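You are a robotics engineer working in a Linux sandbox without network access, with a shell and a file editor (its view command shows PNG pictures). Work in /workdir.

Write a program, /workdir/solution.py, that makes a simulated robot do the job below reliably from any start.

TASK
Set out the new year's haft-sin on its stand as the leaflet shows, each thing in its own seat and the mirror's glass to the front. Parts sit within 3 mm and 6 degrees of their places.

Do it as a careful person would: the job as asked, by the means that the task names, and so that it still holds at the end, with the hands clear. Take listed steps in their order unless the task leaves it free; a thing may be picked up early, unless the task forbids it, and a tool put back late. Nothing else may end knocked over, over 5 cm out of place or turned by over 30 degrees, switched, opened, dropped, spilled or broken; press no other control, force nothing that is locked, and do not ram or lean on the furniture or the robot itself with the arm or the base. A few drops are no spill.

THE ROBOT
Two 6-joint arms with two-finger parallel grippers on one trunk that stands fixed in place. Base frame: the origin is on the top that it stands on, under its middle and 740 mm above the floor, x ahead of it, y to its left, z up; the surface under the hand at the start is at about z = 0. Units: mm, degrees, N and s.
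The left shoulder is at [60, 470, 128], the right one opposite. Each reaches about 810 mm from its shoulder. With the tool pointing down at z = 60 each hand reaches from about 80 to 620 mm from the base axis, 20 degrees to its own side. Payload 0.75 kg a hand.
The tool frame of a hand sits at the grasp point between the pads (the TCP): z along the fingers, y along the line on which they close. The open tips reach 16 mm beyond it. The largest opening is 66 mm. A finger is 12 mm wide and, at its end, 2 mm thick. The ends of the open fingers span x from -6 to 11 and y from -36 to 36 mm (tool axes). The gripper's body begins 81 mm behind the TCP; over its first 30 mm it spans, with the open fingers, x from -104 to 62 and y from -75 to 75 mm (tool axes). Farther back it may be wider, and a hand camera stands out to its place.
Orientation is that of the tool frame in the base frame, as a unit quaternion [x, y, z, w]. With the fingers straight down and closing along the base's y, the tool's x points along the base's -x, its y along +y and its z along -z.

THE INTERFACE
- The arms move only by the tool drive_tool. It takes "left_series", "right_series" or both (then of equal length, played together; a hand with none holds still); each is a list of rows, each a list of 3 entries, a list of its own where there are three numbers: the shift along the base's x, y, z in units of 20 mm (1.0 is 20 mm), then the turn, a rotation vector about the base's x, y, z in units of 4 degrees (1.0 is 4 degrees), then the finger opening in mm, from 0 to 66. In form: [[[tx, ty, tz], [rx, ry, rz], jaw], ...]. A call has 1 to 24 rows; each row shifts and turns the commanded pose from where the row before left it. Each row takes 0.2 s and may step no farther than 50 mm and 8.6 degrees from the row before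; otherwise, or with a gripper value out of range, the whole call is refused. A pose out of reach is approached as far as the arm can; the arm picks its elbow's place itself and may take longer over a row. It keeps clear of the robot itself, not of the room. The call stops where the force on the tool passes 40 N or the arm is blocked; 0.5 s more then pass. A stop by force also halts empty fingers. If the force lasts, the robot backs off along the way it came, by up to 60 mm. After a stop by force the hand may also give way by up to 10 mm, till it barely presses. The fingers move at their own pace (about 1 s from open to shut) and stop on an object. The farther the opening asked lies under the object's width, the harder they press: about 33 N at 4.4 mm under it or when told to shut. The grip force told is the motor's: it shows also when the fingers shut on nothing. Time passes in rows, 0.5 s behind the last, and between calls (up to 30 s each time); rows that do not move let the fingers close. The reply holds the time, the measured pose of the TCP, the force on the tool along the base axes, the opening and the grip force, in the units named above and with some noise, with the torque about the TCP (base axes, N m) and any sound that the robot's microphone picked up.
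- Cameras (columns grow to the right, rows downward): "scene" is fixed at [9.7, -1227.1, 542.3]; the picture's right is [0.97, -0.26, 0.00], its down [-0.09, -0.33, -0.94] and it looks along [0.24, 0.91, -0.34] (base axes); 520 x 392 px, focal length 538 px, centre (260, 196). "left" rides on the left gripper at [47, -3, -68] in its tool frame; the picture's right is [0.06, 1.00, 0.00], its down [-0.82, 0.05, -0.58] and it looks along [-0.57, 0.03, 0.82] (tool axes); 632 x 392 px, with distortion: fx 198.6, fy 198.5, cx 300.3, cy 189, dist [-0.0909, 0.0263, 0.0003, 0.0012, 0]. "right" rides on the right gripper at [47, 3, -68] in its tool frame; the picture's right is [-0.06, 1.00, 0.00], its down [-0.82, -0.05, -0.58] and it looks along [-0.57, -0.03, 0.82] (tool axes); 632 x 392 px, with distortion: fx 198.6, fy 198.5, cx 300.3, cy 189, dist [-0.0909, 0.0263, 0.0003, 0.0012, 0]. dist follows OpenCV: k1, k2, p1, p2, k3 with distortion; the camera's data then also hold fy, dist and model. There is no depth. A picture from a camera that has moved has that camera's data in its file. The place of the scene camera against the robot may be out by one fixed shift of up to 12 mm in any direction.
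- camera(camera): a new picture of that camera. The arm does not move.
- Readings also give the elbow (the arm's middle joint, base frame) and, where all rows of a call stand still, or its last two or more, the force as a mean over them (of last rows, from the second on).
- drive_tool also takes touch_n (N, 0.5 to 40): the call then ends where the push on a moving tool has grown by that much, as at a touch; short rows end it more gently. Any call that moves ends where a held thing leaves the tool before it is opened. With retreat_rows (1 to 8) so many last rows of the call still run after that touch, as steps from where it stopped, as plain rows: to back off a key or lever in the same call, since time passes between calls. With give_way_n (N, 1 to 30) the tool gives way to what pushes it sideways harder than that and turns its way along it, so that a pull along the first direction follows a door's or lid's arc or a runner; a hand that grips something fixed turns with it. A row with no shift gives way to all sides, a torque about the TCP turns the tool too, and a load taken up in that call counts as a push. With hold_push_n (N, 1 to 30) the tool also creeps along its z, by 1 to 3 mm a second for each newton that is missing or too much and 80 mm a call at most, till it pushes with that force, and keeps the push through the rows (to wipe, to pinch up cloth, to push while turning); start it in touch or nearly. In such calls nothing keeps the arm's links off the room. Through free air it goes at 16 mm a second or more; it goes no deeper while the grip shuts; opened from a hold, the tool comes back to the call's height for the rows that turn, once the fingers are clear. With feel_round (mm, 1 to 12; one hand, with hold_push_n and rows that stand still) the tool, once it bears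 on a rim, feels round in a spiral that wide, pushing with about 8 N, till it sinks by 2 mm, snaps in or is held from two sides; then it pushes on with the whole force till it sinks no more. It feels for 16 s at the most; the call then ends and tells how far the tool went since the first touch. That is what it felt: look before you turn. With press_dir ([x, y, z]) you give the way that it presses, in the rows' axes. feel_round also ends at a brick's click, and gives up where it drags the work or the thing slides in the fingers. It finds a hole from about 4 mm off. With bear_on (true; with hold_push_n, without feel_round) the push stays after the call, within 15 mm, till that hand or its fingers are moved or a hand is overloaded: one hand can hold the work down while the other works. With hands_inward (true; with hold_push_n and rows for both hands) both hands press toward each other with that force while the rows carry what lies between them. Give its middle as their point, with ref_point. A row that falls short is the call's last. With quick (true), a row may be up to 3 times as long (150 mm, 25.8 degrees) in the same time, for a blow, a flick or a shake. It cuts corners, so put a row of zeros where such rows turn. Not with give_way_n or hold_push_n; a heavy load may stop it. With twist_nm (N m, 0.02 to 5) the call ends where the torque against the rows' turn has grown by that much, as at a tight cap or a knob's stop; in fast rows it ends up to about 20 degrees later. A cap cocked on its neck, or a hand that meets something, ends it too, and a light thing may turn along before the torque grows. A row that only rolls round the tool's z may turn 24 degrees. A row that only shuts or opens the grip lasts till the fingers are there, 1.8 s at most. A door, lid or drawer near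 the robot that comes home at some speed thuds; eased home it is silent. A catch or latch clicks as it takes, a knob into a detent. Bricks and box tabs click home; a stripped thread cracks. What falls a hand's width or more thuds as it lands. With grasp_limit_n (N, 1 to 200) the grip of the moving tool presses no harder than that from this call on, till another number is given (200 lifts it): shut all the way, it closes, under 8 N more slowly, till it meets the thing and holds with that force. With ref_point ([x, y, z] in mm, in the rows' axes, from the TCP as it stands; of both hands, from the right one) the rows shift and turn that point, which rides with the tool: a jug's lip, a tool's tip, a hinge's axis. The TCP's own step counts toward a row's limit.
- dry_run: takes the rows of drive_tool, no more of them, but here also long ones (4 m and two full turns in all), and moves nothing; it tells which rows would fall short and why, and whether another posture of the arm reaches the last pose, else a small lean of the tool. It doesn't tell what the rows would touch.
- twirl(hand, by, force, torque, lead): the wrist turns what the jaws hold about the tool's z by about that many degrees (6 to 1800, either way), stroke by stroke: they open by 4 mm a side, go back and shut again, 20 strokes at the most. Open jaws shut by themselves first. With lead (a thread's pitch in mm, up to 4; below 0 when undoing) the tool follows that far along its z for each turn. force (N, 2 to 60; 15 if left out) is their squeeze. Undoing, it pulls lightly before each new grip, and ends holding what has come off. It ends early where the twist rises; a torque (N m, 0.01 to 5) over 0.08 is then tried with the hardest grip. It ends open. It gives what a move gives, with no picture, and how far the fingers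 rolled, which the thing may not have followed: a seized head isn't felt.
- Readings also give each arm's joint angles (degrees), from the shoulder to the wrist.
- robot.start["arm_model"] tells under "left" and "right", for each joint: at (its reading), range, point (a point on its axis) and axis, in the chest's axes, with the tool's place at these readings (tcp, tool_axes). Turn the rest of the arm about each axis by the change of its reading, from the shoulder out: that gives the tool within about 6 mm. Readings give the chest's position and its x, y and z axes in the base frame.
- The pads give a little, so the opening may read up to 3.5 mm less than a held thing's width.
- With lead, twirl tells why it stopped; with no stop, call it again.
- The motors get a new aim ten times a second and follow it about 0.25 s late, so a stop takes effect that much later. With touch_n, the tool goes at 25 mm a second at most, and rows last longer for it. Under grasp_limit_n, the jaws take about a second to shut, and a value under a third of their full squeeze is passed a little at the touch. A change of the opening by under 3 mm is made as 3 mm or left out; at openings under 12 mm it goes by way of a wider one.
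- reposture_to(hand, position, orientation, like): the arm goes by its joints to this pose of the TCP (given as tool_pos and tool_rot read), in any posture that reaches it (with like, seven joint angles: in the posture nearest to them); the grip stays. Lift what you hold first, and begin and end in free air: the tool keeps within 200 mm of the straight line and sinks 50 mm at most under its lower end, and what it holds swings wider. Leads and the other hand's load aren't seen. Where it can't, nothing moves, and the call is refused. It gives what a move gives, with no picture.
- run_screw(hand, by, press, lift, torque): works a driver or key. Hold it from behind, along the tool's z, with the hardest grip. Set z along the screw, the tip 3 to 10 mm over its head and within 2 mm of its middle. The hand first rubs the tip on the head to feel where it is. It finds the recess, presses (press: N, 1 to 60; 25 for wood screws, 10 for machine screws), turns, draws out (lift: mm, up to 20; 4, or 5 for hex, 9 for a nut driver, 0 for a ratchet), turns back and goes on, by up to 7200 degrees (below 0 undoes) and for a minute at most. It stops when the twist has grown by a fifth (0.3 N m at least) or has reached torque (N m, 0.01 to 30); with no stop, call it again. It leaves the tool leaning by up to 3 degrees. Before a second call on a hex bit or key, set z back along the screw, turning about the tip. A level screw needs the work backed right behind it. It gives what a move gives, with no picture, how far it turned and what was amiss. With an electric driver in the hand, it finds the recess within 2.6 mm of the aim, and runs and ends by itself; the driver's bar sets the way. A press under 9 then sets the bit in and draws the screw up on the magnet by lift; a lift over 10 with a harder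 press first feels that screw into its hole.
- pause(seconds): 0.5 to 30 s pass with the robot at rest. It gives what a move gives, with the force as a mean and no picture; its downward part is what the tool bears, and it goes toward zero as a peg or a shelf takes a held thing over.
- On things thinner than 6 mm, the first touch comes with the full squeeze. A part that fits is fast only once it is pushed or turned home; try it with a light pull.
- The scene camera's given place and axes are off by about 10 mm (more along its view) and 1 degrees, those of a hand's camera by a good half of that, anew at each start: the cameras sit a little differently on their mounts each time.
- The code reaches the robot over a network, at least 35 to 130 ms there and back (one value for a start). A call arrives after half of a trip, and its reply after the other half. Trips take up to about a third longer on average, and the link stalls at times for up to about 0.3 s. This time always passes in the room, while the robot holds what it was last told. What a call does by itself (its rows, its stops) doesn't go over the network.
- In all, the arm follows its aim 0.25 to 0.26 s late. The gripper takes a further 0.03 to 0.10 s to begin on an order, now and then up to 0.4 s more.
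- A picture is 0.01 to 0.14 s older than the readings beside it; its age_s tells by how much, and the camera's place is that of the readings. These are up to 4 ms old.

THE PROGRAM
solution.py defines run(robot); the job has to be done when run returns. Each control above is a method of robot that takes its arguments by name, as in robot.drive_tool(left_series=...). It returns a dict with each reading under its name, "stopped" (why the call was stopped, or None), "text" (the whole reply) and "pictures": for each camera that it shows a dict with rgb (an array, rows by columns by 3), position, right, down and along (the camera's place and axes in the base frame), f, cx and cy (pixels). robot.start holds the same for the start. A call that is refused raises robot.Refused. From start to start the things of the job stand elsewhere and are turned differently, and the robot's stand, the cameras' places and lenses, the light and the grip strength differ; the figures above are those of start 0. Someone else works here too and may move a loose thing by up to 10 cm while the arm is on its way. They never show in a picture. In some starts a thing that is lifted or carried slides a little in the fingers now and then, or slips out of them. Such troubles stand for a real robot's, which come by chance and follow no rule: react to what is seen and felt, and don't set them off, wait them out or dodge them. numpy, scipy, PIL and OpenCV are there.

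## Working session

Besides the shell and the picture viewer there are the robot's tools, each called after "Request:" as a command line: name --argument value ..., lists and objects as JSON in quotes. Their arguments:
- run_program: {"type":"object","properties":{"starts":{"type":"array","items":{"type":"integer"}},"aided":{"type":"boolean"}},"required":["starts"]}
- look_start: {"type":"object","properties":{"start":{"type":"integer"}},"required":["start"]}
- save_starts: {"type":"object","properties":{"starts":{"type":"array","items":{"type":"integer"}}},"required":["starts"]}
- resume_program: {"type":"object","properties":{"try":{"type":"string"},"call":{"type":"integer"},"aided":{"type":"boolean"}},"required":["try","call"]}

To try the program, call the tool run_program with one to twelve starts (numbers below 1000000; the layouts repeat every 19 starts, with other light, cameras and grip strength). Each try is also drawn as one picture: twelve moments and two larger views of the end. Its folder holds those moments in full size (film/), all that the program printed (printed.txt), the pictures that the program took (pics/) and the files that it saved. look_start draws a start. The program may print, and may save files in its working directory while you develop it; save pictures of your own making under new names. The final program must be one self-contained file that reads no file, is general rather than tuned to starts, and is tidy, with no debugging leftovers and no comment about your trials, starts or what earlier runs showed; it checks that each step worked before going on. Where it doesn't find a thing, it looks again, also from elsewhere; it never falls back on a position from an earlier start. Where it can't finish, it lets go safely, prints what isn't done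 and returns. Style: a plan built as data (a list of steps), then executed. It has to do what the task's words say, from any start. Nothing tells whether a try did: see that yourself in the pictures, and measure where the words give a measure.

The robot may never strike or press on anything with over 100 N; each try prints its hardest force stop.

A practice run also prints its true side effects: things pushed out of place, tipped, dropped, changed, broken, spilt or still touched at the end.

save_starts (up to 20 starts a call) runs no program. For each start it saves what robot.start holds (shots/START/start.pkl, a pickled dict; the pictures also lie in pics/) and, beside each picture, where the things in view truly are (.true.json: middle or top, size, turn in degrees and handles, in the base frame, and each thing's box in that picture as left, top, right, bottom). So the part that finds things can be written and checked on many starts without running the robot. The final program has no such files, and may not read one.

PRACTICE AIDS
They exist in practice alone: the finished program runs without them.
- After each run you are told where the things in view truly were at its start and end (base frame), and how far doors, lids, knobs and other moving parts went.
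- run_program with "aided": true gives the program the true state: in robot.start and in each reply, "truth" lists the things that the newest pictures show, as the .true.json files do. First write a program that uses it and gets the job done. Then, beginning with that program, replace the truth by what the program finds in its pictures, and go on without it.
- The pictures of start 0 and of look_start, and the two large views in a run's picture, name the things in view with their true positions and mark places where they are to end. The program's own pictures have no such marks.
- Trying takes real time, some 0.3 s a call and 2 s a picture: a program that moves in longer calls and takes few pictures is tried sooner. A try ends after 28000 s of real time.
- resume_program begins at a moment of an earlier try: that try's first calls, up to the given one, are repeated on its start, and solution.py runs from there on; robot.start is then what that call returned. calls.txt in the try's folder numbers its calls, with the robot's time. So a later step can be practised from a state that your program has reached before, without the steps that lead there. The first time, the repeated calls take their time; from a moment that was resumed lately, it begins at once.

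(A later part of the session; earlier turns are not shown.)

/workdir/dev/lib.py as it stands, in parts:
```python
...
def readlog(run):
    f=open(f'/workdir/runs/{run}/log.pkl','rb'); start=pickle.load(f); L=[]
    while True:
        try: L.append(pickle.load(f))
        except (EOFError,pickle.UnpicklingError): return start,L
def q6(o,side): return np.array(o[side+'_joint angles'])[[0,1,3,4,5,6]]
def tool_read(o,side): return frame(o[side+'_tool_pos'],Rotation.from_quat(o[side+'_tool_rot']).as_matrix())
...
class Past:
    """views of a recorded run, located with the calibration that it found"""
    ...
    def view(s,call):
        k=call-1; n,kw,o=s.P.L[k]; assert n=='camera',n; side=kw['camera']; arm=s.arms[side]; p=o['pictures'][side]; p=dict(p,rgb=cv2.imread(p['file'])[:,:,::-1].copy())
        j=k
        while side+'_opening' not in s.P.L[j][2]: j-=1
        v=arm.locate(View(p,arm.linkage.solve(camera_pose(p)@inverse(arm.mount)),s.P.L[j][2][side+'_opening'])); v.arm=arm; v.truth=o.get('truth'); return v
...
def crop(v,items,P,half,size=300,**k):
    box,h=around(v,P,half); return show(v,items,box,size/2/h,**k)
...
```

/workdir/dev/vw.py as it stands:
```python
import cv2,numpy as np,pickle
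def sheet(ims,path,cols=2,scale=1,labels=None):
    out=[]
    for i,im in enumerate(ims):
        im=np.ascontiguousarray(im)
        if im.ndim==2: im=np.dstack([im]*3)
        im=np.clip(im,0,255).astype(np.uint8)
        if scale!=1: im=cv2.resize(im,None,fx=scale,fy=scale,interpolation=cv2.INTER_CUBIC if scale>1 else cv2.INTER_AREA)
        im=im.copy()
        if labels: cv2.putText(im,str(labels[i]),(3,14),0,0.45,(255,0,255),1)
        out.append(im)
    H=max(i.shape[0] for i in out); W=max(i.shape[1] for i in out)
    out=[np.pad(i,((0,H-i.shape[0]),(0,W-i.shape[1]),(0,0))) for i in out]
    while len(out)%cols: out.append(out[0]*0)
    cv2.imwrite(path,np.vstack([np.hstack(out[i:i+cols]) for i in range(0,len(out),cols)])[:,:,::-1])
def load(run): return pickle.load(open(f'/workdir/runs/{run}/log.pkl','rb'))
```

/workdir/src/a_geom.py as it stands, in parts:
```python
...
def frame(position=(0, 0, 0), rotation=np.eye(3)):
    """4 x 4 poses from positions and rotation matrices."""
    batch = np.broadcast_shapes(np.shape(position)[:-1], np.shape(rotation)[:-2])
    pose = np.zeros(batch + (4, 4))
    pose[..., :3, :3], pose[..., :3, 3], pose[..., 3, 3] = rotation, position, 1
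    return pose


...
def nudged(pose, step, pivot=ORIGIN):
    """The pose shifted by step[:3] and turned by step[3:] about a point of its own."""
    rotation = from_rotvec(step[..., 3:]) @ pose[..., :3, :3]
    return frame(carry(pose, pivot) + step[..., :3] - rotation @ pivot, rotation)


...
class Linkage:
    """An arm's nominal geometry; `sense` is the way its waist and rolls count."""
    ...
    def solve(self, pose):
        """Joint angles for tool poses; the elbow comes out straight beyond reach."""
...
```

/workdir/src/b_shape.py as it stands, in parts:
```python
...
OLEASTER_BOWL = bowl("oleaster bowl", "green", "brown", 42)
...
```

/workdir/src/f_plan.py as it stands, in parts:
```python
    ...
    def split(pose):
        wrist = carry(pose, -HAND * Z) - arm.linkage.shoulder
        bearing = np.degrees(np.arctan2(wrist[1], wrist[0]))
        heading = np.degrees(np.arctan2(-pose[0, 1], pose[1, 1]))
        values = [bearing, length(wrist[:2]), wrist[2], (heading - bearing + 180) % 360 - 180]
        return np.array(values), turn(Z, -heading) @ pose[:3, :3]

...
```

```bash
cd /workdir; python - <<'E'
import sys; sys.path.insert(0,'dev')
from lib import *
for d in sorted(glob.glob('runs/02[0-7]*')):
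    try: s,L=readlog(d[5:])
    except Exception as e: print(d,e); continue
    for k,(n,kw,o) in enumerate(L):
        for l in o['text'].split('\n'):
            if 'out of reach' in l or 'thud' in l or 'passed its limit' in l: print(d,k+1,l, o['left_tool_pos'],o['right_tool_pos'],o['left_joint angles'])
s,L=readlog('027_start3')
m=s['arm_model']['left']; lk=Linkage(np.add(s['chest position'],m['point'][1]),np.sign(m['axis'][0][2]))
for k,(n,kw,o) in enumerate(L):
    if n=='reposture_to' and kw['hand']=='left': cmd=frame(kw['position'],Rotation.from_quat(kw['orientation']).as_matrix())
    if n=='drive_tool' and 'left_series' in kw:
        for t,r,j in kw['left_series']: cmd=nudged(cmd,np.r_[np.array(t)*20,np.array(r)*4])
        if o['stopped']: cmd=tool_read(o,'left')
        if k>555 or k%12==0: print(k+1,'cmd',cmd[:3,3],lk.solve(cmd),'meas-cmd',q6(o,'left')-lk.solve(cmd),o['left_wrist_force'],o['left_wrist_torque'])
E
```

```text
runs/020_start1 323 right hand out of reach, approached as far as the arm can: row 3 (row 3: the arm is stretched; short by 0.0 mm and 0.0 degrees) [341.6, 158.6, 143.6] [413.6, 109.8, 179.8] [53.4, -1.2, 0.0, 112.6, -16.9, 44.0, 32.1]
runs/027_start11 369 heard: thud [278.9, 462.9, 256.0] [365.1, -186.1, 165.8] [7.7, -26.9, 0.0, 110.8, -6.4, 95.5, 5.9]
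runs/027_start3 565 left hand out of reach, approached as far as the arm can: row 6 (row 6: the arm would meet the robot's body; short by 6.0 mm and 0.0 degrees) [154.3, 351.7, 50.8] [283.5, -454.2, 262.0] [39.8, -40.1, 0.0, 160.3, 11.6, 49.7, -47.4]
runs/027_start3 566 left hand out of reach, approached as far as the arm can: row 3 (row 3: the arm would meet the robot's body; short by 3.0 mm and 0.0 degrees) [150.9, 354.1, 50.8] [283.5, -454.2, 262.1] [39.8, -40.3, 0.0, 160.3, 11.5, 50.9, -47.4]
runs/027_start3 567 left hand out of reach, approached as far as the arm can: row 3 (row 3: the arm would meet the robot's body; short by 4.0 mm and 0.0 degrees) [147.1, 356.2, 51.7] [283.6, -454.3, 262.3] [39.7, -41.0, 0.0, 160.3, 11.6, 52.6, -47.6]
runs/027_start7 793 stopped in row 5 (right hand): the force on the tool passed its limit at 40 N (the readings are from after the stop); the commanded pose is now the measured one [283.2, 451.4, 262.3] [300.5, -163.0, 49.1] [4.6, -25.7, 0.0, 108.5, 0.2, 96.4, 5.3]
13 cmd [262.38 129.27 261.78] [ 55.23  10.76  70.17   8.35 103.41  57.3 ] meas-cmd [ 0.27  0.14  1.13  0.15 -0.01 -0.5 ] [-5.4, 6.5, -3.2] [0.03, 0.04, -0.07]
25 cmd [441.45 203.43 230.87] [ 26.36  11.65  77.66  20.83  78.73 -64.37] meas-cmd [-0.26  0.35  0.94 -0.53 -0.13  0.57] [-7.1, 4.2, -1.7] [0.07, -0.02, 0.12]
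109 cmd [283.03 267.95 100.6 ] [ 42.22  -7.96 124.4   -0.03  59.28  -4.43] meas-cmd [ 0.08  0.06  0.1  -0.07  0.22  0.03] [0.4, -0.8, 2.9] [0.03, 0.1, 0.0]
157 cmd [103.08 112.6   79.44] [  56.68   36.82   99.29   56.3   105.06 -145.9 ] meas-cmd [-0.38  0.58  0.31 -0.3  -0.06  0.3 ] [-3.2, 4.7, 1.4] [0.06, 0.07, -0.01]
205 cmd [505.39 -62.38  90.49] [49.26 49.91 46.25  4.2  44.02 -7.72] meas-cmd [-0.26  1.19 -0.45  0.1  -0.02 -0.08] [4.7, -3.8, 4.5] [0.12, 0.09, -0.05]
217 cmd [411.87 135.19 161.18] [ 37.72   5.35 104.95  25.04  36.04 -38.5 ] meas-cmd [-0.02  0.15  0.35  0.06 -0.04 -0.2 ] [-4.0, 2.6, 5.0] [0.11, 0.08, -0.06]
325 cmd [216.08 379.92 259.2 ] [ 27.9  -20.6  107.46   2.1  113.57   8.1 ] meas-cmd [-0.2   1.   -0.06 -0.1  -0.27 -0.  ] [5.6, -0.9, 2.2] [0.01, -0.13, -0.09]
337 cmd [432.9  519.92 264.17] [-6.96 -0.01 83.32 -1.23 91.34  3.03] meas-cmd [ 0.46  1.51 -0.02  0.03  0.16 -0.23] [6.8, 0.8, 1.8] [0.05, -0.05, -0.04]
361 cmd [295.18 372.58 260.89] [ 21.58 -16.44 101.22   1.24  99.96  21.26] meas-cmd [-0.08  0.34  0.98 -0.14 -0.06  0.14] [-4.3, 2.3, -3.4] [0.03, -0.1, -0.06]
373 cmd [401.44 307.39 263.47] [26.38 -1.72 85.74 -1.7  87.57  5.92] meas-cmd [ 0.42  1.62  0.06 -0.1   0.13  0.48] [6.6, -4.3, 4.0] [0.1, 0.07, 0.08]
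397 cmd [431.42  14.09 229.05] [ 64.08  28.82  62.44 -47.17  66.85  82.56] meas-cmd [-0.28  0.98  0.26  0.77  0.25 -0.36] [-3.0, 6.7, -1.0] [0.01, 0.09, -0.03]
560 cmd [153.54 351.01 104.35] [ 40.18 -46.99 152.07   9.82  64.35 -44.27] meas-cmd [-0.28  0.69  0.23 -0.22 -0.45  0.37] [4.4, -0.3, 1.7] [0.07, -0.02, 0.0]
562 cmd [154.42 351.81  85.99] [ 39.46 -45.14 155.02  10.47  59.86 -45.54] meas-cmd [ 0.34  0.24 -0.02 -0.67  0.04  0.94] [-0.5, 1.5, 3.8] [0.12, 0.03, -0.01]
563 cmd [153.46 350.93  85.92] [ 39.74 -45.13 155.05  10.66  59.83 -45.73] meas-cmd [ 0.16  0.23  0.15 -0.56 -0.23  0.53] [1.8, -1.0, 0.9] [0.02, -0.06, 0.03]
565 cmd [153.94 350.48  39.69] [ 39.45 -37.68 161.87  13.2   45.89 -49.67] meas-cmd [ 0.35 -2.42 -1.57 -1.6   3.81  2.27] [0.2, 0.2, 3.5] [0.08, 0.05, 0.05]
566 cmd [151.26 351.22  36.72] [ 39.72 -37.28 162.32  13.45  45.59 -49.92] meas-cmd [ 0.08 -3.02 -2.02 -1.95  5.31  2.52] [0.7, -0.1, 2.3] [0.07, 0.1, 0.0]
567 cmd [149.68 352.88  33.79] [ 39.44 -36.88 162.77  13.7   45.29 -50.17] meas-cmd [ 0.26 -4.12 -2.47 -2.1   7.31  2.57] [-2.4, -2.1, 1.4] [0.11, 0.03, -0.02]
568 cmd [149.68 352.88  33.79] [ 39.44 -36.88 162.77  13.7   45.29 -50.17] meas-cmd [ 0.26 -4.12 -2.47 -2.2   7.31  2.97] [-1.9, 6.2, 2.0] [-0.06, 0.06, -0.08]
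569 cmd [149.68 352.88  33.79] [ 39.44 -36.88 162.77  13.7   45.29 -50.17] meas-cmd [ 0.36 -4.12 -2.47 -2.4   7.31  3.37] [1.4, 2.1, -1.9] [-0.06, -0.05, -0.04]
570 cmd [145.96 355.79  83.25] [ 39.78 -45.14 155.35  10.76  61.97 -45.09] meas-cmd [ 0.12 -1.86 -2.45 -0.96  5.53  1.39] [1.4, 0.2, -4.4] [-0.12, -0.03, -0.08]
571 cmd [152.94 350.53  95.58] [ 51.11 -25.03 141.69   0.83  76.     1.53] meas-cmd [-0.41 -1.87 -2.89 -0.23  5.4  -0.03] [0.9, 0.0, 2.4] [0.07, 0.03, -0.08]
573 cmd [145.7  351.93  74.9 ] [ 52.78 -23.24 144.98   1.    71.45   3.03] meas-cmd [-0.78 -2.16 -2.78 -0.1   5.85 -0.33] [1.2, 0.8, 2.9] [0.01, 0.07, -0.05]
574 cmd [144.69 353.71  72.17] [ 52.91 -22.88 145.42   0.82  71.15   3.28] meas-cmd [-0.61 -2.32 -2.62 -0.22  5.75 -0.18] [1.5, 0.3, 2.7] [0.01, 0.09, -0.02]
575 cmd [144.64 354.18  70.56] [ 52.95 -22.6  145.61   0.72  70.85   3.43] meas-cmd [-0.55 -2.3  -2.71 -0.02  5.85 -0.33] [0.5, 0.4, 2.7] [0.05, 0.09, 0.0]
577 cmd [142.24 357.37  24.12] [ 53.07 -15.32 151.12   0.7   58.06   3.45] meas-cmd [-0.47 -3.38 -2.32 -0.3   6.74  0.05] [2.3, 0.3, 2.7] [0.06, 0.05, 0.02]
578 cmd [147.07 352.19  25.58] [ 52.8  -14.92 150.18   0.68  57.76   3.47] meas-cmd [-0.1  -3.68 -1.38 -0.28  6.34  0.03] [-3.1, 2.5, -0.3] [0.08, 0.03, 0.04]
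579 cmd [148.33 351.79  24.63] [ 52.52 -14.52 150.07   0.67  57.46   3.48] meas-cmd [-0.02 -3.58 -1.47 -0.17  6.54  0.12] [-3.1, 3.7, -0.1] [0.03, 0.06, 0.0]
580 cmd [148.33 351.79  24.63] [ 52.52 -14.52 150.07   0.67  57.46   3.48] meas-cmd [-0.02 -3.58 -1.57 -0.17  6.64  0.42] [-0.3, 0.6, 0.3] [-0.07, 0.04, -0.01]
581 cmd [139.3 363.6  84.3] [ 52.55 -23.46 144.     0.56  77.21   3.93] meas-cmd [ 0.05 -0.04  0.   -0.06 -0.01 -0.03] [1.0, -0.1, 1.5] [-0.15, 0.01, -0.01]
582 cmd [139.3 363.6  84.3] [ 52.55 -23.46 144.     0.56  77.21   3.93] meas-cmd [ 0.05 -0.04  0.   -0.06 -0.01  0.07] [0.4, 1.4, -0.1] [-0.12, -0.01, -0.03]
583 cmd [137.61 363.02 104.93] [ 52.75 -24.59 140.77   0.9   83.25   4.11] meas-cmd [-0.15  0.19  0.73 -0.1  -0.35 -0.11] [1.1, 1.5, -3.8] [-0.07, -0.05, -0.1]
```

```bash
cd /workdir; awk -F/ '$1>=290 && $1<=557' runs/027_start3/dbg.txt | grep -v ' line \| glide \| drift ' | cut -c1-230 | head -120
```

```text
290/543   route right 62.81 [ 81.74 100.38] [ 333. -208.  151.] [ 333. -208.  151.] [ 320. -245.  126.] [ 320. -245.  126.]
292/547   hunt oleaster bowl 110 0.30 83 0.83 0.85 37 ['35:1', '42:88', '40:89', '28:57', '34:64', '31:64', '43:89', '38:87'] [ 264.31 -155.7    40.01] [-0.  0.  1.] T 385,-203,-10 t55
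292/547   route right 54.89 [100.13  96.03] [ 320. -245.  126.] [ 320. -245.  126.] [ 248. -166.  141.] [ 248. -166.  141.]
294/552   hunt oleaster bowl 110 0.28 91 0.81 0.86 43 ['32:55', '32:55', '39:64', '41:65', '35:62', '27:56', '23:64', '31:2'] [ 300.69 -119.82   49.96] [0. 0. 1.] T 385,-203,-10 t55
294/552   route right 7.39 [96.53 85.92] [ 247. -166.  141.] [ 247. -166.  141.] [ 391. -319.  141.] [ 391. -319.  141.]
297/561   hunt oleaster bowl 110 0.51 83 0.66 0.72 26 ['46:0', '40:8', '44:9', '45:9', '46:7', '30:19', '34:31', '44:23'] [ 382.88 -186.     25.04] [ 0.26 -0.85  0.45] T 385,-203,-10 t55
297/561 STEP oleaster bowl True
297/561 choose oleaster bowl right 10.18 direct False lean 30.00 [ 92. 112.   0.] [0. 0. 1.]
297/561   stance [1.17] [ 26.26  17.93 112.87  43.2   47.47  54.85]
297/561   route right 5.78 [85.11 21.78] [ 390. -319.  140.] [ 390. -319.  140.] [ 387. -201.  105.] [ 387. -201.   96.]
300/572   hunt oleaster bowl 110 0.56 111 0.93 0.95 51 ['70:0', '44:5', '45:9', '62:6', '38:17', '51:98', '48:58', '44:103'] [ 385.75 -203.03   27.75] [0.72 0.43 0.55] T 385,-203,-10 t55
300/572   watch oleaster bowl 0.56 111 0.94 [-0.08 -1.59  0.15  1.76 -1.33  0.39] [ 371.08 -213.38   15.59] T 385,-203,-10 t55
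300/572   hunt oleaster bowl 110 0.56 111 0.93 0.95 50 ['69:0', '55:4', '57:7', '44:18', '59:6', '48:58', '49:99', '55:11'] [ 385.7  -203.06   28.1 ] [0.71 0.44 0.55] T 385,-203,-10 t55
300/572   stance [inf] [39.17 39.06 71.21 -0.33 93.92  3.18]
300/572 TROUBLE the right hand has no room for the oleaster bowl
300/572 choose oleaster bowl right 18.36 direct False lean 50.00 [ 92. 112.   0.] [0. 0. 1.]
300/572   stance [5.83] [40.37 24.7  92.22 -2.77 67.43  4.58]
300/572   route right 10.57 [18.49 28.93] [ 387. -202.   95.] [ 387. -202.  105.] [ 394. -199.  105.] [ 394. -199.  102.]
303/582   hunt oleaster bowl 110 0.51 120 0.76 0.95 46 ['73:0', '65:7', '51:110', '54:110', '48:109', '55:50', '44:14', '55:13'] [ 392.91 -197.58   26.22] [-0.7  -0.39  0.59] T 385,-203,-10 t55
303/582   watch oleaster bowl 0.53 125 0.75 [-0.02  0.31  0.53 -0.77  0.12 -1.26] [ 407.88 -189.72   14.13] T 385,-203,-10 t55
303/582   hunt oleaster bowl 110 0.49 114 0.75 0.95 51 ['73:0', '65:6', '65:5', '52:110', '45:109', '51:14', '55:13', '45:13'] [ 392.91 -197.62   26.44] [-0.7  -0.4   0.59] T 385,-203,-10 t55
303/582   stance [inf] [  42.1    18.99  101.61   -5.57   56.27 -170.18]
303/582 TROUBLE the right hand has no room for the oleaster bowl
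303/582 choose oleaster bowl right 12.01 direct False lean 30.00 [ 92. 112.   0.] [0. 0. 1.]
303/582   stance [2.14] [ 47.32  11.72 116.76 -27.44  32.8   24.17]
303/582   route right 6.35 [30.2  22.35] [ 393. -200.  102.] [ 393. -200.  105.] [ 387. -198.  105.] [ 387. -198.  102.]
305/588   hunt oleaster bowl 110 0.37 112 0.88 0.92 60 ['67:63', '57:64', '58:65', '53:56', '56:55', '60:55', '57:63', '55:57'] [ 386.73 -201.91   17.77] [0.01 0.   1.  ] T 385,-203,-10 t55
305/588   watch oleaster bowl 0.39 125 0.83 [-0.09 -1.71  0.72 -1.13  2.92  0.62] [ 406.83 -191.56   13.7 ] T 385,-203,-10 t55
305/588   hunt oleaster bowl 110 0.35 106 0.88 0.92 59 ['62:66', '48:64', '51:65', '69:54', '63:63', '66:56', '56:55', '49:57'] [ 386.67 -201.77   17.84] [0. 0. 1.] T 385,-203,-10 t55
305/588 TROUBLE the oleaster bowl isn't where it was
305/588   route right 30.13 [41.89 71.35] [ 386. -199.  100.] [ 386. -199.  105.] [ 372. -218.  126.] [ 372. -218.  126.]
307/592   hunt oleaster bowl 110 0.37 83 0.79 0.92 41 ['47:7', '37:20', '51:0', '39:13', '41:13', '41:12', '42:65', '50:22'] [ 392.27 -196.85   24.2 ] [-0.71 -0.54  0.46] T 385,-203,-10 t55
307/592   route right 4.75 [71.2  70.82] [ 372. -218.  126.] [ 372. -218.  126.] [ 303. -137.  141.] [ 303. -137.  141.]
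309/597   hunt oleaster bowl 110 0.32 73 0.84 0.87 26 ['30:43', '37:8', '36:4', '39:0', '39:22', '33:16', '31:12', '35:14'] [343.02 -84.86  46.18] [-0.89  0.1   0.44] T 385,-203,-10 t55
309/597   route right 0.44 [71.25 77.79] [ 303. -137.  141.] [ 303. -137.  141.] [ 440. -295.  141.] [ 440. -295.  141.]
312/606   hunt oleaster bowl 110 0.46 72 0.64 0.73 27 ['33:55', '31:23', '34:27', '33:8', '37:65', '31:54', '39:0', '34:35'] [ 385.1  -195.2    31.42] [ 0.19 -0.98  0.07] T 385,-203,-10 t55
312/606   route right 60.87 [ 76.87 160.97] [ 440. -295.  140.] [ 440. -295.  140.] [ 280. -450.  260.] [ 280. -450.  260.]
314/614   route left 6.42 [160.07  22.42] [279. 449. 260.] [279. 449. 260.] [347. -99. 230.] [347. -99. 142.]
317/623   hunt oleaster bowl 110 0.39 97 0.85 0.87 46 ['41:2', '37:56', '42:55', '37:65', '38:54', '42:55', '37:63', '39:65'] [385.81 -89.16  60.14] [ 0.01 -0.    1.  ] T 385,-203,-10 t55
317/623   route left 4.76 [20.76 71.28] [349. -99. 142.] [349. -99. 142.] [ 304. -136.  142.] [ 304. -136.  142.]
319/626   hunt oleaster bowl 110 0.40 118 0.87 0.88 59 ['58:0', '56:54', '60:54', '49:57', '46:64', '54:66', '59:52', '54:88'] [342.34 -89.54  40.19] [-0.01  0.    1.  ] T 385,-203,-10 t55
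319/626   route left 35.61 [69.65 51.61] [ 305. -136.  141.] [ 305. -136.  141.] [ 323. -115.  142.] [ 323. -115.  142.]
321/630   hunt oleaster bowl 110 0.41 87 0.86 0.89 36 ['36:21', '43:20', '45:0', '45:27', '39:9', '42:14', '45:35', '40:24'] [349.11 -83.33  50.02] [-0.91 -0.01  0.41] T 385,-203,-10 t55
321/630   route left 14.06 [ 50.8  186.19] [ 324. -115.  142.] [ 324. -115.  230.] [350. 445. 255.] [350. 445. 255.]
324/640   route left 109.60 [187.42 125.6 ] [348. 445. 253.] [348. 445. 253.] [220. 375. 255.] [220. 375. 255.]
326/643   route left 109.40 [125.4  179.03] [220. 375. 255.] [220. 375. 255.] [190. 245. 255.] [190. 245. 255.]
328/646   route left 127.36 [178.77 143.36] [191. 246. 255.] [191. 246. 255.] [280. 175. 255.] [280. 175. 255.]
330/649   route left 56.33 [142.51  72.33] [281. 175. 255.] [281. 175. 255.] [380. 155. 255.] [380. 155. 255.]
332/652   route left 48.21 [72.96 75.35] [380. 154. 256.] [380. 154. 256.] [450. 195. 255.] [450. 195. 255.]
334/655   route left 59.76 [ 75.76 106.73] [450. 194. 256.] [450. 194. 256.] [460. 375. 255.] [460. 375. 255.]
336/658   route left 87.65 [108.26 117.47] [459. 375. 254.] [459. 375. 254.] [440. 515. 255.] [440. 515. 255.]
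338/662   route left 102.65 [118.65 190.96] [438. 514. 255.] [438. 514. 255.] [320. 525. 255.] [320. 525. 255.]
340/665   route left 144.96 [190.06 160.96] [320. 524. 254.] [320. 524. 254.] [280. 450. 260.] [280. 450. 260.]
341/668   route right 144.42 [160.42 186.19] [ 280. -449.  259.] [ 280. -449.  259.] [ 350. -445.  255.] [ 350. -445.  255.]
343/670   route right 109.55 [186.41 125.55] [ 350. -444.  255.] [ 350. -444.  255.] [ 220. -375.  255.] [ 220. -375.  255.]
345/673   route right 108.62 [124.62 178.89] [ 219. -376.  255.] [ 219. -376.  255.] [ 190. -245.  255.] [ 190. -245.  255.]
347/676   route right 161.91 [178.59 177.91] [ 191. -245.  254.] [ 191. -245.  254.] [ 280. -175.  255.] [ 280. -175.  255.]
349/680   route right 104.62 [176.75 120.62] [ 281. -175.  254.] [ 281. -175.  254.] [ 380. -155.  255.] [ 380. -155.  255.]
351/682   route right 102.25 [119.89 118.25] [ 380. -154.  255.] [ 380. -154.  255.] [ 450. -195.  255.] [ 450. -195.  255.]
353/685   route right 80.29 [118.36 106.73] [ 450. -194.  255.] [ 450. -194.  255.] [ 460. -375.  255.] [ 460. -375.  255.]
355/689   route right 86.94 [107.16 117.47] [ 460. -375.  255.] [ 460. -375.  255.] [ 440. -515.  255.] [ 440. -515.  255.]
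357/692   route right 101.42 [117.42 191.02] [ 439. -514.  254.] [ 439. -514.  254.] [ 320. -525.  255.] [ 320. -525.  255.]
359/695     cand oleaster bowl [ 387.64 -202.42   -2.2 ] 0.35 0.35 0.37 152
359/695     cand oleaster bowl [ 362.48 -155.45    0.21] 0.15 0.11 0.36 122
359/695   hunt oleaster bowl 110 0.39 53 0.92 0.95 23 ['29:28', '32:8', '29:30', '33:0', '28:33', '24:39', '27:43', '25:47'] [390.68 -63.45  68.13] [-1.   -0.03 -0.08] T 385,-203,-10 t55
359/695   route right 144.97 [190.27 160.97] [ 320. -524.  255.] [ 320. -524.  255.] [ 280. -450.  260.] [ 280. -450.  260.]
360/704   route left 144.71 [160.71 179.15] [280. 450. 259.] [280. 450. 259.] [295. 370. 255.] [295. 370. 255.]
362/706   route left 109.19 [178.53 125.19] [295. 370. 255.] [295. 370. 255.] [165. 300. 255.] [165. 300. 255.]
364/710   route left 90.72 [125.18 106.72] [167. 301. 255.] [167. 301. 255.] [135. 170. 255.] [135. 170. 255.]
366/712   route left 92.46 [108.46 162.92] [137. 170. 256.] [137. 170. 256.] [225. 100. 255.] [225. 100. 255.]
368/716   route left 83.50 [163.55  99.5 ] [226.  99. 255.] [226.  99. 255.] [325.  80. 255.] [325.  80. 255.]
370/718   route left 53.38 [100.15  69.38] [325.  79. 256.] [325.  79. 256.] [395. 120. 255.] [395. 120. 255.]
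372/721   route left 47.96 [ 69.01 144.69] [395. 120. 255.] [395. 120. 255.] [405. 300. 255.] [405. 300. 255.]
374/725   route left 127.78 [143.78 172.47] [404. 299. 254.] [404. 299. 254.] [385. 440. 255.] [385. 440. 255.]
376/728   route left 115.25 [173.69 131.25] [384. 439. 256.] [384. 439. 256.] [265. 450. 255.] [265. 450. 255.]
378/731   route right 145.43 [161.43 179.1 ] [ 281. -450.  260.] [ 281. -450.  260.] [ 295. -370.  255.] [ 295. -370.  255.]
380/734   route right 109.07 [178.93 125.07] [ 295. -371.  255.] [ 295. -371.  255.] [ 165. -300.  255.] [ 165. -300.  255.]
382/737   route right 90.72 [124.61 106.72] [ 166. -301.  255.] [ 166. -301.  255.] [ 135. -170.  255.] [ 135. -170.  255.]
384/740   route right 90.97 [106.97 162.92] [ 135. -170.  255.] [ 135. -170.  255.] [ 225. -100.  255.] [ 225. -100.  255.]
386/743   route right 94.60 [163.03 110.6 ] [ 225. -100.  255.] [ 225. -100.  255.] [325. -80. 255.] [325. -80. 255.]
388/746   route right 71.97 [110.96  91.28] [324. -80. 255.] [324. -80. 255.] [ 395. -120.  255.] [ 395. -120.  255.]
390/749   route right 75.43 [ 91.43 161.73] [ 396. -119.  256.] [ 396. -119.  256.] [ 405. -300.  255.] [ 405. -300.  255.]
392/752   route right 140.95 [161.91 172.47] [ 405. -300.  255.] [ 405. -300.  255.] [ 385. -440.  255.] [ 385. -440.  255.]
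394/756   route right 115.25 [173.15 131.25] [ 384. -440.  254.] [ 384. -440.  254.] [ 265. -450.  255.] [ 265. -450.  255.]
396/759     cand oleaster bowl [ 387.31 -202.35    1.7 ] 0.36 0.34 0.36 154
396/759     cand oleaster bowl [ 390.56 -180.95    3.92] 0.16 0.19 0.26 109
396/759   hunt oleaster bowl 110 0.57 89 0.95 0.96 22 ['63:0', '31:38', '32:40', '32:33', '47:94', '30:47', '31:43', '43:102'] [389.14 -79.74  67.81] [-0.99  0.   -0.15] T 385,-203,-10 t55
396/759 choose oleaster bowl left 13.94 direct False lean 40.00 [114. 112.   0.] [0. 0. 1.]
396/759   stance [5.35] [ 74.48  48.76  61.39 -65.49  61.44 107.64]
396/759   route left 1.00 [129.61  16.79] [263. 452. 255.] [263. 452. 255.] [375. -78. 225.] [375. -78. 137.]
399/775   hunt oleaster bowl 110 0.36 85 0.58 0.64 33 ['41:8', '30:64', '42:0', '30:35', '35:34', '35:9', '33:46', '31:43'] [389.08 -70.62  66.68] [-0.16  0.88  0.45] T 385,-203,-10 t55
399/775   watch oleaster bowl 0.44 104 0.48 [-2.16 -6.92 -3.   -0.45 -0.07 -1.3 ] [407.74 -87.24  67.91] T 385,-203,-10 t55
399/775   hunt oleaster bowl 110 0.46 98 0.64 0.70 45 ['30:86', '35:88', '45:88', '36:88', '40:89', '40:56', '41:87', '28:87'] [376.92 -23.05  57.58] [ 0.01 -0.    1.  ] T 385,-203,-10 t55
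399/775   stance [4.86] [ 74.71  49.38  60.87 -65.85  60.27 107.73]
401/778   watch oleaster bowl 0.39 155 0.43 [-0.9  -0.4  -2.55 -1.22 -1.24 -0.7 ] [406.74 -87.88  65.96] T 385,-203,-10 t55
401/778   hunt oleaster bowl 110 0.41 111 0.71 0.73 54 ['55:0', '42:88', '49:90', '45:89', '40:88', '39:88', '43:67', '43:88'] [387.03 -26.41  41.87] [0.01 0.01 1.  ] T 385,-203,-10 t55
401/778 TROUBLE the oleaster bowl isn't where it was
402/782   route left 4.31 [ 20.5  160.96] [374. -86. 150.] [373. -81. 238.] [280. 450. 260.] [280. 450. 260.]
404/791   route right 46.40 [131.24  62.4 ] [ 265. -450.  255.] [ 265. -450.  255.] [ 354. -130.  169.] [ 354. -130.  169.]
407/797   hunt oleaster bowl 110 0.37 70 0.89 0.93 27 ['36:0', '31:46', '23:64', '27:55', '26:61', '29:41', '27:30', '32:79'] [ 374.71 -134.95   48.72] [-0.02 -0.85  0.53] T 385,-203,-10 t55
407/797   route right 29.35 [62.77 91.21] [ 354. -130.  170.] [ 354. -130.  170.] [288. -43. 141.] [288. -43. 141.]
409/802   hunt oleaster bowl 110 0.31 83 0.86 0.89 43 ['41:57', '45:65', '42:57', '44:64', '44:56', '37:89', '41:63', '41:54'] [325.09 -24.34  49.37] [0. 0. 1.] T 385,-203,-10 t55
409/802   route right 17.42 [91.17 60.01] [287. -43. 141.] [287. -43. 229.] [ 451. -174.  229.] [ 451. -174.  141.]
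413/815   hunt oleaster bowl 110 0.89 198 0.82 0.85 57 ['130:0', '81:10', '69:7', '59:14', '55:35', '64:15', '64:19', '79:9'] [ 383.25 -203.14   29.7 ] [0.7  0.39 0.59] T 385,-203,-10 t55
413/815 choose oleaster bowl right 14.42 direct False lean 40.00 [ 92. 112.   0.] [0. 0. 1.]
413/815   stance [4.38] [ 35.67  30.38  84.1    7.78  79.11 -11.78]
413/815   route right 5.80 [59.95 21.8 ] [ 451. -175.  139.] [ 451. -175.  139.] [ 394. -199.  105.] [ 394. -199.  103.]
416/823   hunt oleaster bowl 110 0.45 109 0.90 0.94 56 ['57:56', '50:56', '52:55', '56:2', '59:55', '62:56', '40:57', '52:56'] [ 387.93 -201.87   21.02] [-0.  0.  1.] T 385,-203,-10 t55
416/823   watch oleaster bowl 0.59 119 0.93 [ 2.08  0.53  0.07  0.3  -0.05  0.49] [ 370.63 -210.94   17.29] T 385,-203,-10 t55
416/823   hunt oleaster bowl 110 0.45 107 0.90 0.93 57 ['65:55', '50:55', '64:56', '56:1', '57:55', '57:57', '49:55', '59:54'] [ 387.8  -201.74   20.52] [-0. -0.  1.] T 385,-203,-10 t55
416/823   stance [4.86] [ 35.55  30.66  83.59   7.84  79.26 -12.42]
418/826   watch oleaster bowl 0.60 140 0.92 [-0.28 -0.57  1.22 -0.71  0.22  0.07] [ 370.31 -211.73   18.73] T 385,-203,-10 t55
418/826   hunt oleaster bowl 110 0.43 117 0.90 0.94 62 ['69:56', '68:52', '55:55', '66:55', '57:55', '59:55', '61:56', '66:6'] [ 386.8  -200.72   18.27] [-0.  0.  1.] T 385,-203,-10 t55
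420/831   shut 54.50 26.80
422/833   load 0.59 151 81/83 [-0.31  0.11  1.49 -0.41 -0.1   0.31] [ 2.57  0.11 12.44] T 385,-203,27 t55
422/833   stance [1.53] [ 77.72  37.32  80.73  42.75  44.92 -86.08]
422/833   route right 2.00 [22.47 18.  ] [ 395. -198.   81.] [ 395. -198.  194.] [ 96. 107. 194.] [ 96. 107.  62.]
426/848   load 0.55 139 78/65 [-0.84 -0.05 -2.22  0.3   0.76 -0.22] [ 1.73  0.05 10.21] T 94,109,21 t4
426/848   aim [-2.42  6.95] up 25.72 tilt 1.14 drop 0.00
433/856   load 0.41 106 60/60 [-0.98 -0.08  1.24  0.12 -0.46 -0.1 ] [ 0.75 -0.03 11.45] T 92,112,3 t3
```

```bash
cd /workdir; cat dev/t_hunt.py | head -40; cat > dev/t1.py <<'E'
import sys; sys.path.insert(0,'/workdir/dev')
from lib import *
A=Past('027_start3'); ims=[]
S=A.states[416]; pose=[p for n,p in S['things'] if n=='oleaster bowl'][0]
for c in (292,297,300,303,305,307,309,312,317,359,413,416):
    v=A.view(c); ims.append(crop(v,[(OLEASTER_BOWL.shape,pose)],(385,-203,25),60,size=330))
sheet(ims,'v/a.png',4)
E
python dev/t1.py
```

```text
import sys,time; sys.path.insert(0,'/workdir/dev')
from lib import *
A=Past('020_start8'); ims=[]
for name,calls,base in (('blue egg',[391,396,401,406,416,426],383),('coin bowl',[512,516,558,562,566,568],502)):
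    for c in calls:
        J=job_at(A,base); th=next(t for t in J.things if t.kind.name==name)
        S=A.states[c]
        for a,d in zip(J.arms,S['arms']): a.__dict__.update(d); a.load=None
        v=A.view(c); t0=time.time(); ok=J.spot(th,[v],150); print(c,name,ok,'%.1fs'%(time.time()-t0),th.middle,angle_between(th.pose[:3,2],Z))
        ims.append(crop(v,[(th.kind.shape,th.pose)],th.middle,55))
sheet(ims,'v/a.png',6)
```

View /workdir/v/a.png

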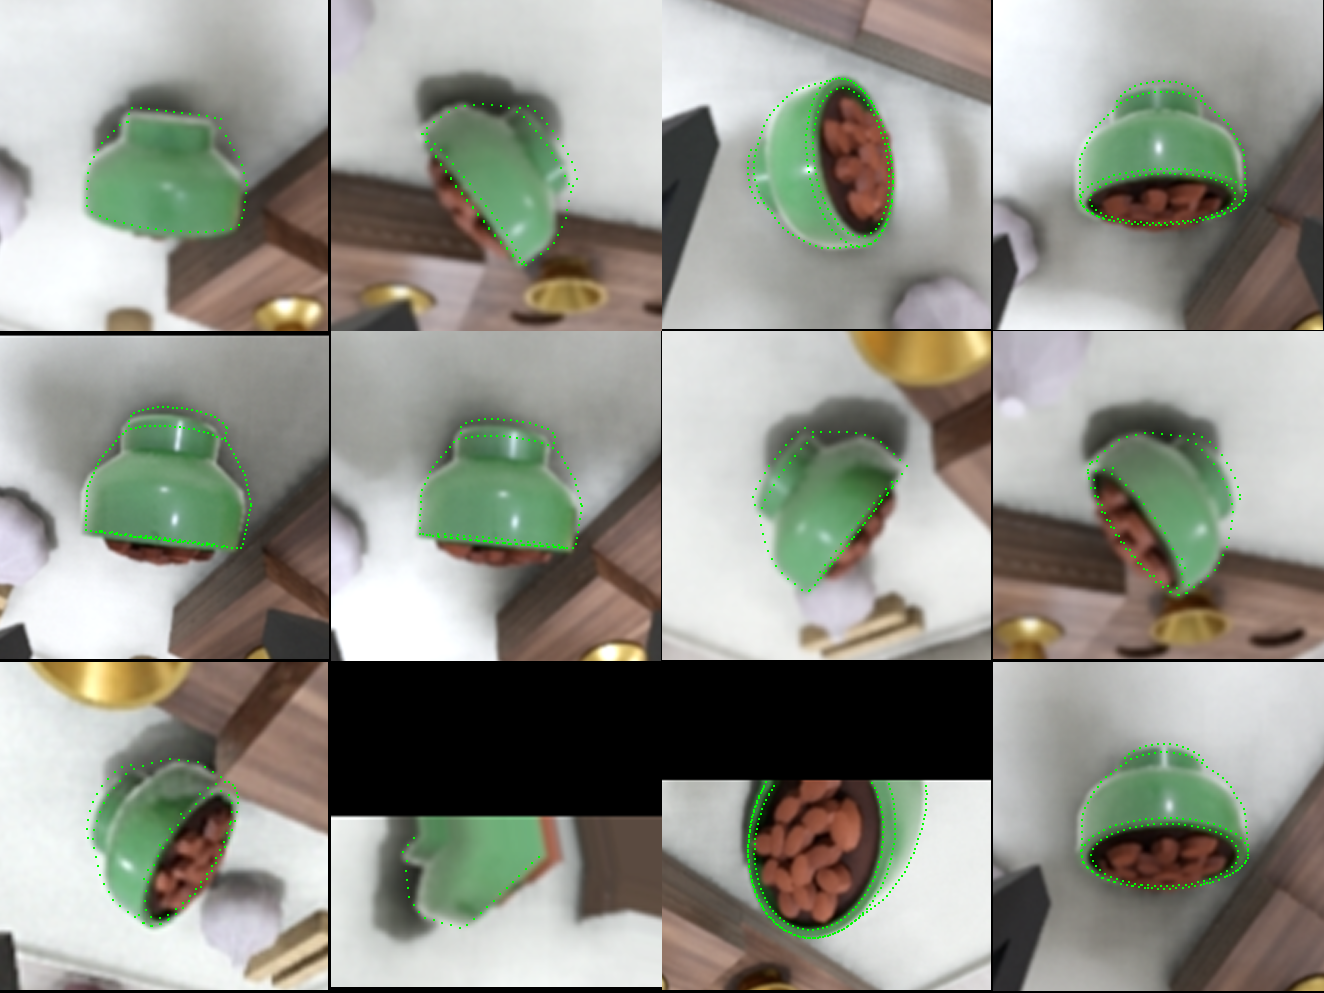

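```bash
cd /workdir; cat > dev/t2.py <<'E'
import sys; sys.path.insert(0,'/workdir/dev')
from lib import *
A=Past('027_start3'); ims=[]
S=A.states[416]; pose=[p for n,p in S['things'] if n=='oleaster bowl'][0]
for c in (292,305,307,303):
    v=A.view(c); ims.append(crop(v,[],(385,-203,25),42,size=640))
sheet(ims,'v/a.png',2)
E
python dev/t2.py; grep -n 'hunt' runs/027_start{2,7,11}/dbg.txt | grep bowl | cut -c1-60,130-260
```

```text
runs/027_start2/dbg.txt:419:301/550   hunt oleaster bowl 1105:0', '80:55', '75:10'] [ 167.13 -399.63   24.51] [-0.68 -0.46  0.58] T 172,-398,-21 t55
runs/027_start2/dbg.txt:424:303/558   hunt oleaster bowl 1108', '55:15', '50:16'] [ 166.9  -397.17   25.62] [-0.68 -0.46  0.57] T 172,-398,-21 t55
runs/027_start2/dbg.txt:433:313/576   hunt oleaster bowl 11025:56', '35:63', '33:65'] [ 207.42 -401.93   21.74] [-0. -0.  1.] T 210,-397,-21 t55
runs/027_start2/dbg.txt:435:315/582   hunt oleaster bowl 1100:9', '26:23', '26:20'] [ 192.55 -386.05   33.82] [-0.84  0.54  0.06] T 210,-397,-21 t55
runs/027_start2/dbg.txt:437:318/592   hunt oleaster bowl 110:34', '47:83', '39:91'] [ 203.61 -397.11   24.36] [ 0.81 -0.13  0.57] T 210,-397,-21 t55
runs/027_start2/dbg.txt:441:321/602   hunt oleaster bowl 1100', '39:91', '33:18'] [ 205.04 -396.91   22.77] [ 0.81 -0.12  0.57] T 210,-397,-21 t55
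runs/027_start2/dbg.txt:443:321/602   hunt oleaster bowl 110:8', '42:96', '40:92'] [ 205.18 -397.06   23.61] [ 0.82 -0.13  0.55] T 210,-397,-21 t55
runs/027_start2/dbg.txt:447:323/605   hunt oleaster bowl 110:6', '51:102', '47:92'] [ 205.24 -397.06   24.13] [ 0.83 -0.13  0.54] T 210,-397,-21 t55
runs/027_start2/dbg.txt:503:371/690   hunt yellow bowl 110 053:63', '49:65', '47:63'] [342.27 450.99  16.98] [-0.01 -0.    1.  ] T 340,451,0 t0
runs/027_start2/dbg.txt:697:535/986   hunt yellow bowl 110 158:51', '50:55', '48:53'] [332.27 424.7   17.34] [-0.  0.  1.] T 331,426,0 t0
runs/027_start7/dbg.txt:489:345/595   hunt pudding bowl 110 3:65', '33:57', '29:64'] [ 339.3  -310.62   14.71] [-0. -0.  1.] T 340,-314,-13 t55
runs/027_start7/dbg.txt:491:347/599   hunt pudding bowl 110 6:41', '23:51', '30:0'] [ 358.19 -309.37   31.01] [-0.98 -0.18 -0.01] T 340,-314,-13 t55
runs/027_start7/dbg.txt:493:349/605   hunt pudding bowl 110 35', '25:25', '19:55'] [ 339.02 -312.66   27.76] [-0.28 -0.96 -0.02] T 340,-314,-13 t55
runs/027_start7/dbg.txt:516:387/666   hunt pudding bowl 110 29', '24:12', '24:29'] [390.55 -76.06  67.86] [-1.   -0.02 -0.07] T 340,-314,-13 t55
runs/027_start7/dbg.txt:537:424/726   hunt pudding bowl 110 :65', '30:58', '28:88'] [394.9  -75.07  56.16] [-0.  0.  1.] T 340,-314,-13 t55
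runs/027_start7/dbg.txt:793:655/1153   hunt sumac bowl 105 00', '36:21', '45:0'] [ 335.44 -341.89   31.36] [-0.85 -0.35  0.39] T 300,-187,-14 t55
runs/027_start7/dbg.txt:795:657/1158   hunt sumac bowl 108 029', '41:9', '41:22'] [ 307.37 -185.38   23.95] [-0.82  0.14  0.55] T 300,-187,-14 t55
runs/027_start7/dbg.txt:797:660/1166   hunt sumac bowl 87 0.', '24:75', '23:47'] [ 340.5  -339.11   27.84] [ 0.52 -0.51  0.68] T 300,-187,-14 t55
runs/027_start7/dbg.txt:800:665/1183   hunt sumac bowl 110 00', '91:9', '95:0'] [ 298.86 -192.45   27.33] [-0.09  0.87  0.49] T 300,-187,-14 t55
runs/027_start7/dbg.txt:806:670/1200   hunt sumac bowl 84 0.62', '41:52', '38:55'] [ 294.96 -183.27   20.57] [-0.   -0.01  1.  ] T 300,-187,-14 t55
runs/027_start7/dbg.txt:808:670/1200   hunt sumac bowl 110 0, '36:16', '44:26'] [ 296.64 -176.04   29.49] [-0.19 -0.86  0.47] T 300,-187,-14 t55
runs/027_start7/dbg.txt:812:672/1204   hunt sumac bowl 107 0:0', '42:17', '44:5'] [ 296.61 -176.06   30.74] [-0.2  -0.87  0.45] T 300,-187,-14 t55
runs/027_start7/dbg.txt:1128:944/1620   hunt pudding bowl 113:13', '31:28', '26:41'] [389.28 -74.98  68.06] [-1.   -0.03 -0.09] T 340,-339,-13 t55
runs/027_start7/dbg.txt:1149:981/1681   hunt pudding bowl 111:35', '32:42', '34:25'] [389.29 -76.99  72.06] [-1.   -0.   -0.05] T 340,-339,-13 t55
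runs/027_start11/dbg.txt:524:374/695   hunt pudding bowl 1105:65', '24:89', '27:56'] [ 395.37 -152.98   60.93] [-0.  0.  1.] T 378,-212,6 t0
runs/027_start11/dbg.txt:526:376/700   hunt pudding bowl 110 '42:41', '39:28', '47:59'] [ 257.31 -150.56   53.82] [-0.18 -0.98  0.02] T 378,-212,6 t0
runs/027_start11/dbg.txt:530:378/706   hunt pudding bowl 110'43:88', '45:88', '45:1'] [ 258.62 -158.93   37.07] [ 0.   -0.01  1.  ] T 378,-212,6 t0
runs/027_start11/dbg.txt:532:378/706   hunt pudding bowl 1108:30', '38:27', '50:34'] [ 277.21 -155.04   49.43] [ 0.   -1.    0.03] T 378,-212,6 t0
runs/027_start11/dbg.txt:535:380/711   hunt pudding bowl 110:39', '17:33', '21:50'] [ 303.7  -100.97   51.42] [-0.01 -1.    0.03] T 378,-212,6 t0
runs/027_start11/dbg.txt:537:382/715   hunt pudding bowl 11036:48', '32:30', '37:0'] [ 234.92 -157.73   53.76] [-0.76 -0.65 -0.  ] T 378,-212,6 t0
runs/027_start11/dbg.txt:539:384/719   hunt pudding bowl 1103:24', '34:9', '33:11'] [ 251.79 -164.41   47.82] [-0.48 -0.78  0.41] T 378,-212,6 t0
runs/027_start11/dbg.txt:542:388/732   hunt pudding bowl 1107:51', '32:11', '30:34'] [ 271.6  -110.71   47.37] [-0.15  0.99  0.06] T 378,-212,6 t0
runs/027_start11/dbg.txt:544:390/736   hunt pudding bowl 11040:60', '37:60', '29:55'] [274.99 -94.99  39.02] [-0.    0.01  1.  ] T 378,-212,6 t0
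runs/027_start11/dbg.txt:546:392/741   hunt pudding bowl 1106:15', '45:10', '49:19'] [241.83 -78.44  42.27] [-0.78 -0.28  0.56] T 378,-212,6 t0
runs/027_start11/dbg.txt:579:443/828   hunt pudding bowl 110'60:26', '65:0', '50:10'] [ 276.84 -150.39   43.16] [0.84 0.   0.54] T 377,-213,6 t0
runs/027_start11/dbg.txt:581:445/832   hunt pudding bowl 110'53:87', '43:62', '43:55'] [ 277.46 -157.7    37.4 ] [-0. -0.  1.] T 377,-213,6 t0
runs/027_start11/dbg.txt:583:447/837   hunt pudding bowl 1108:63', '40:64', '44:63'] [ 378.77 -215.7    21.57] [-0.01 -0.01  1.  ] T 377,-213,6 t0
runs/027_start11/dbg.txt:808:647/1247   hunt purple bowl 110, '62:55', '62:54', '62:55'] [ 342.72 -336.79   22.56] [-0. -0.  1.] T 342,-332,6 t0
runs/027_start11/dbg.txt:891:721/1369   hunt yellow bowl 110 '64:53', '57:54', '62:56'] [242.92 300.94  23.6 ] [-0.  0.  1.] T 241,305,6 t0
```

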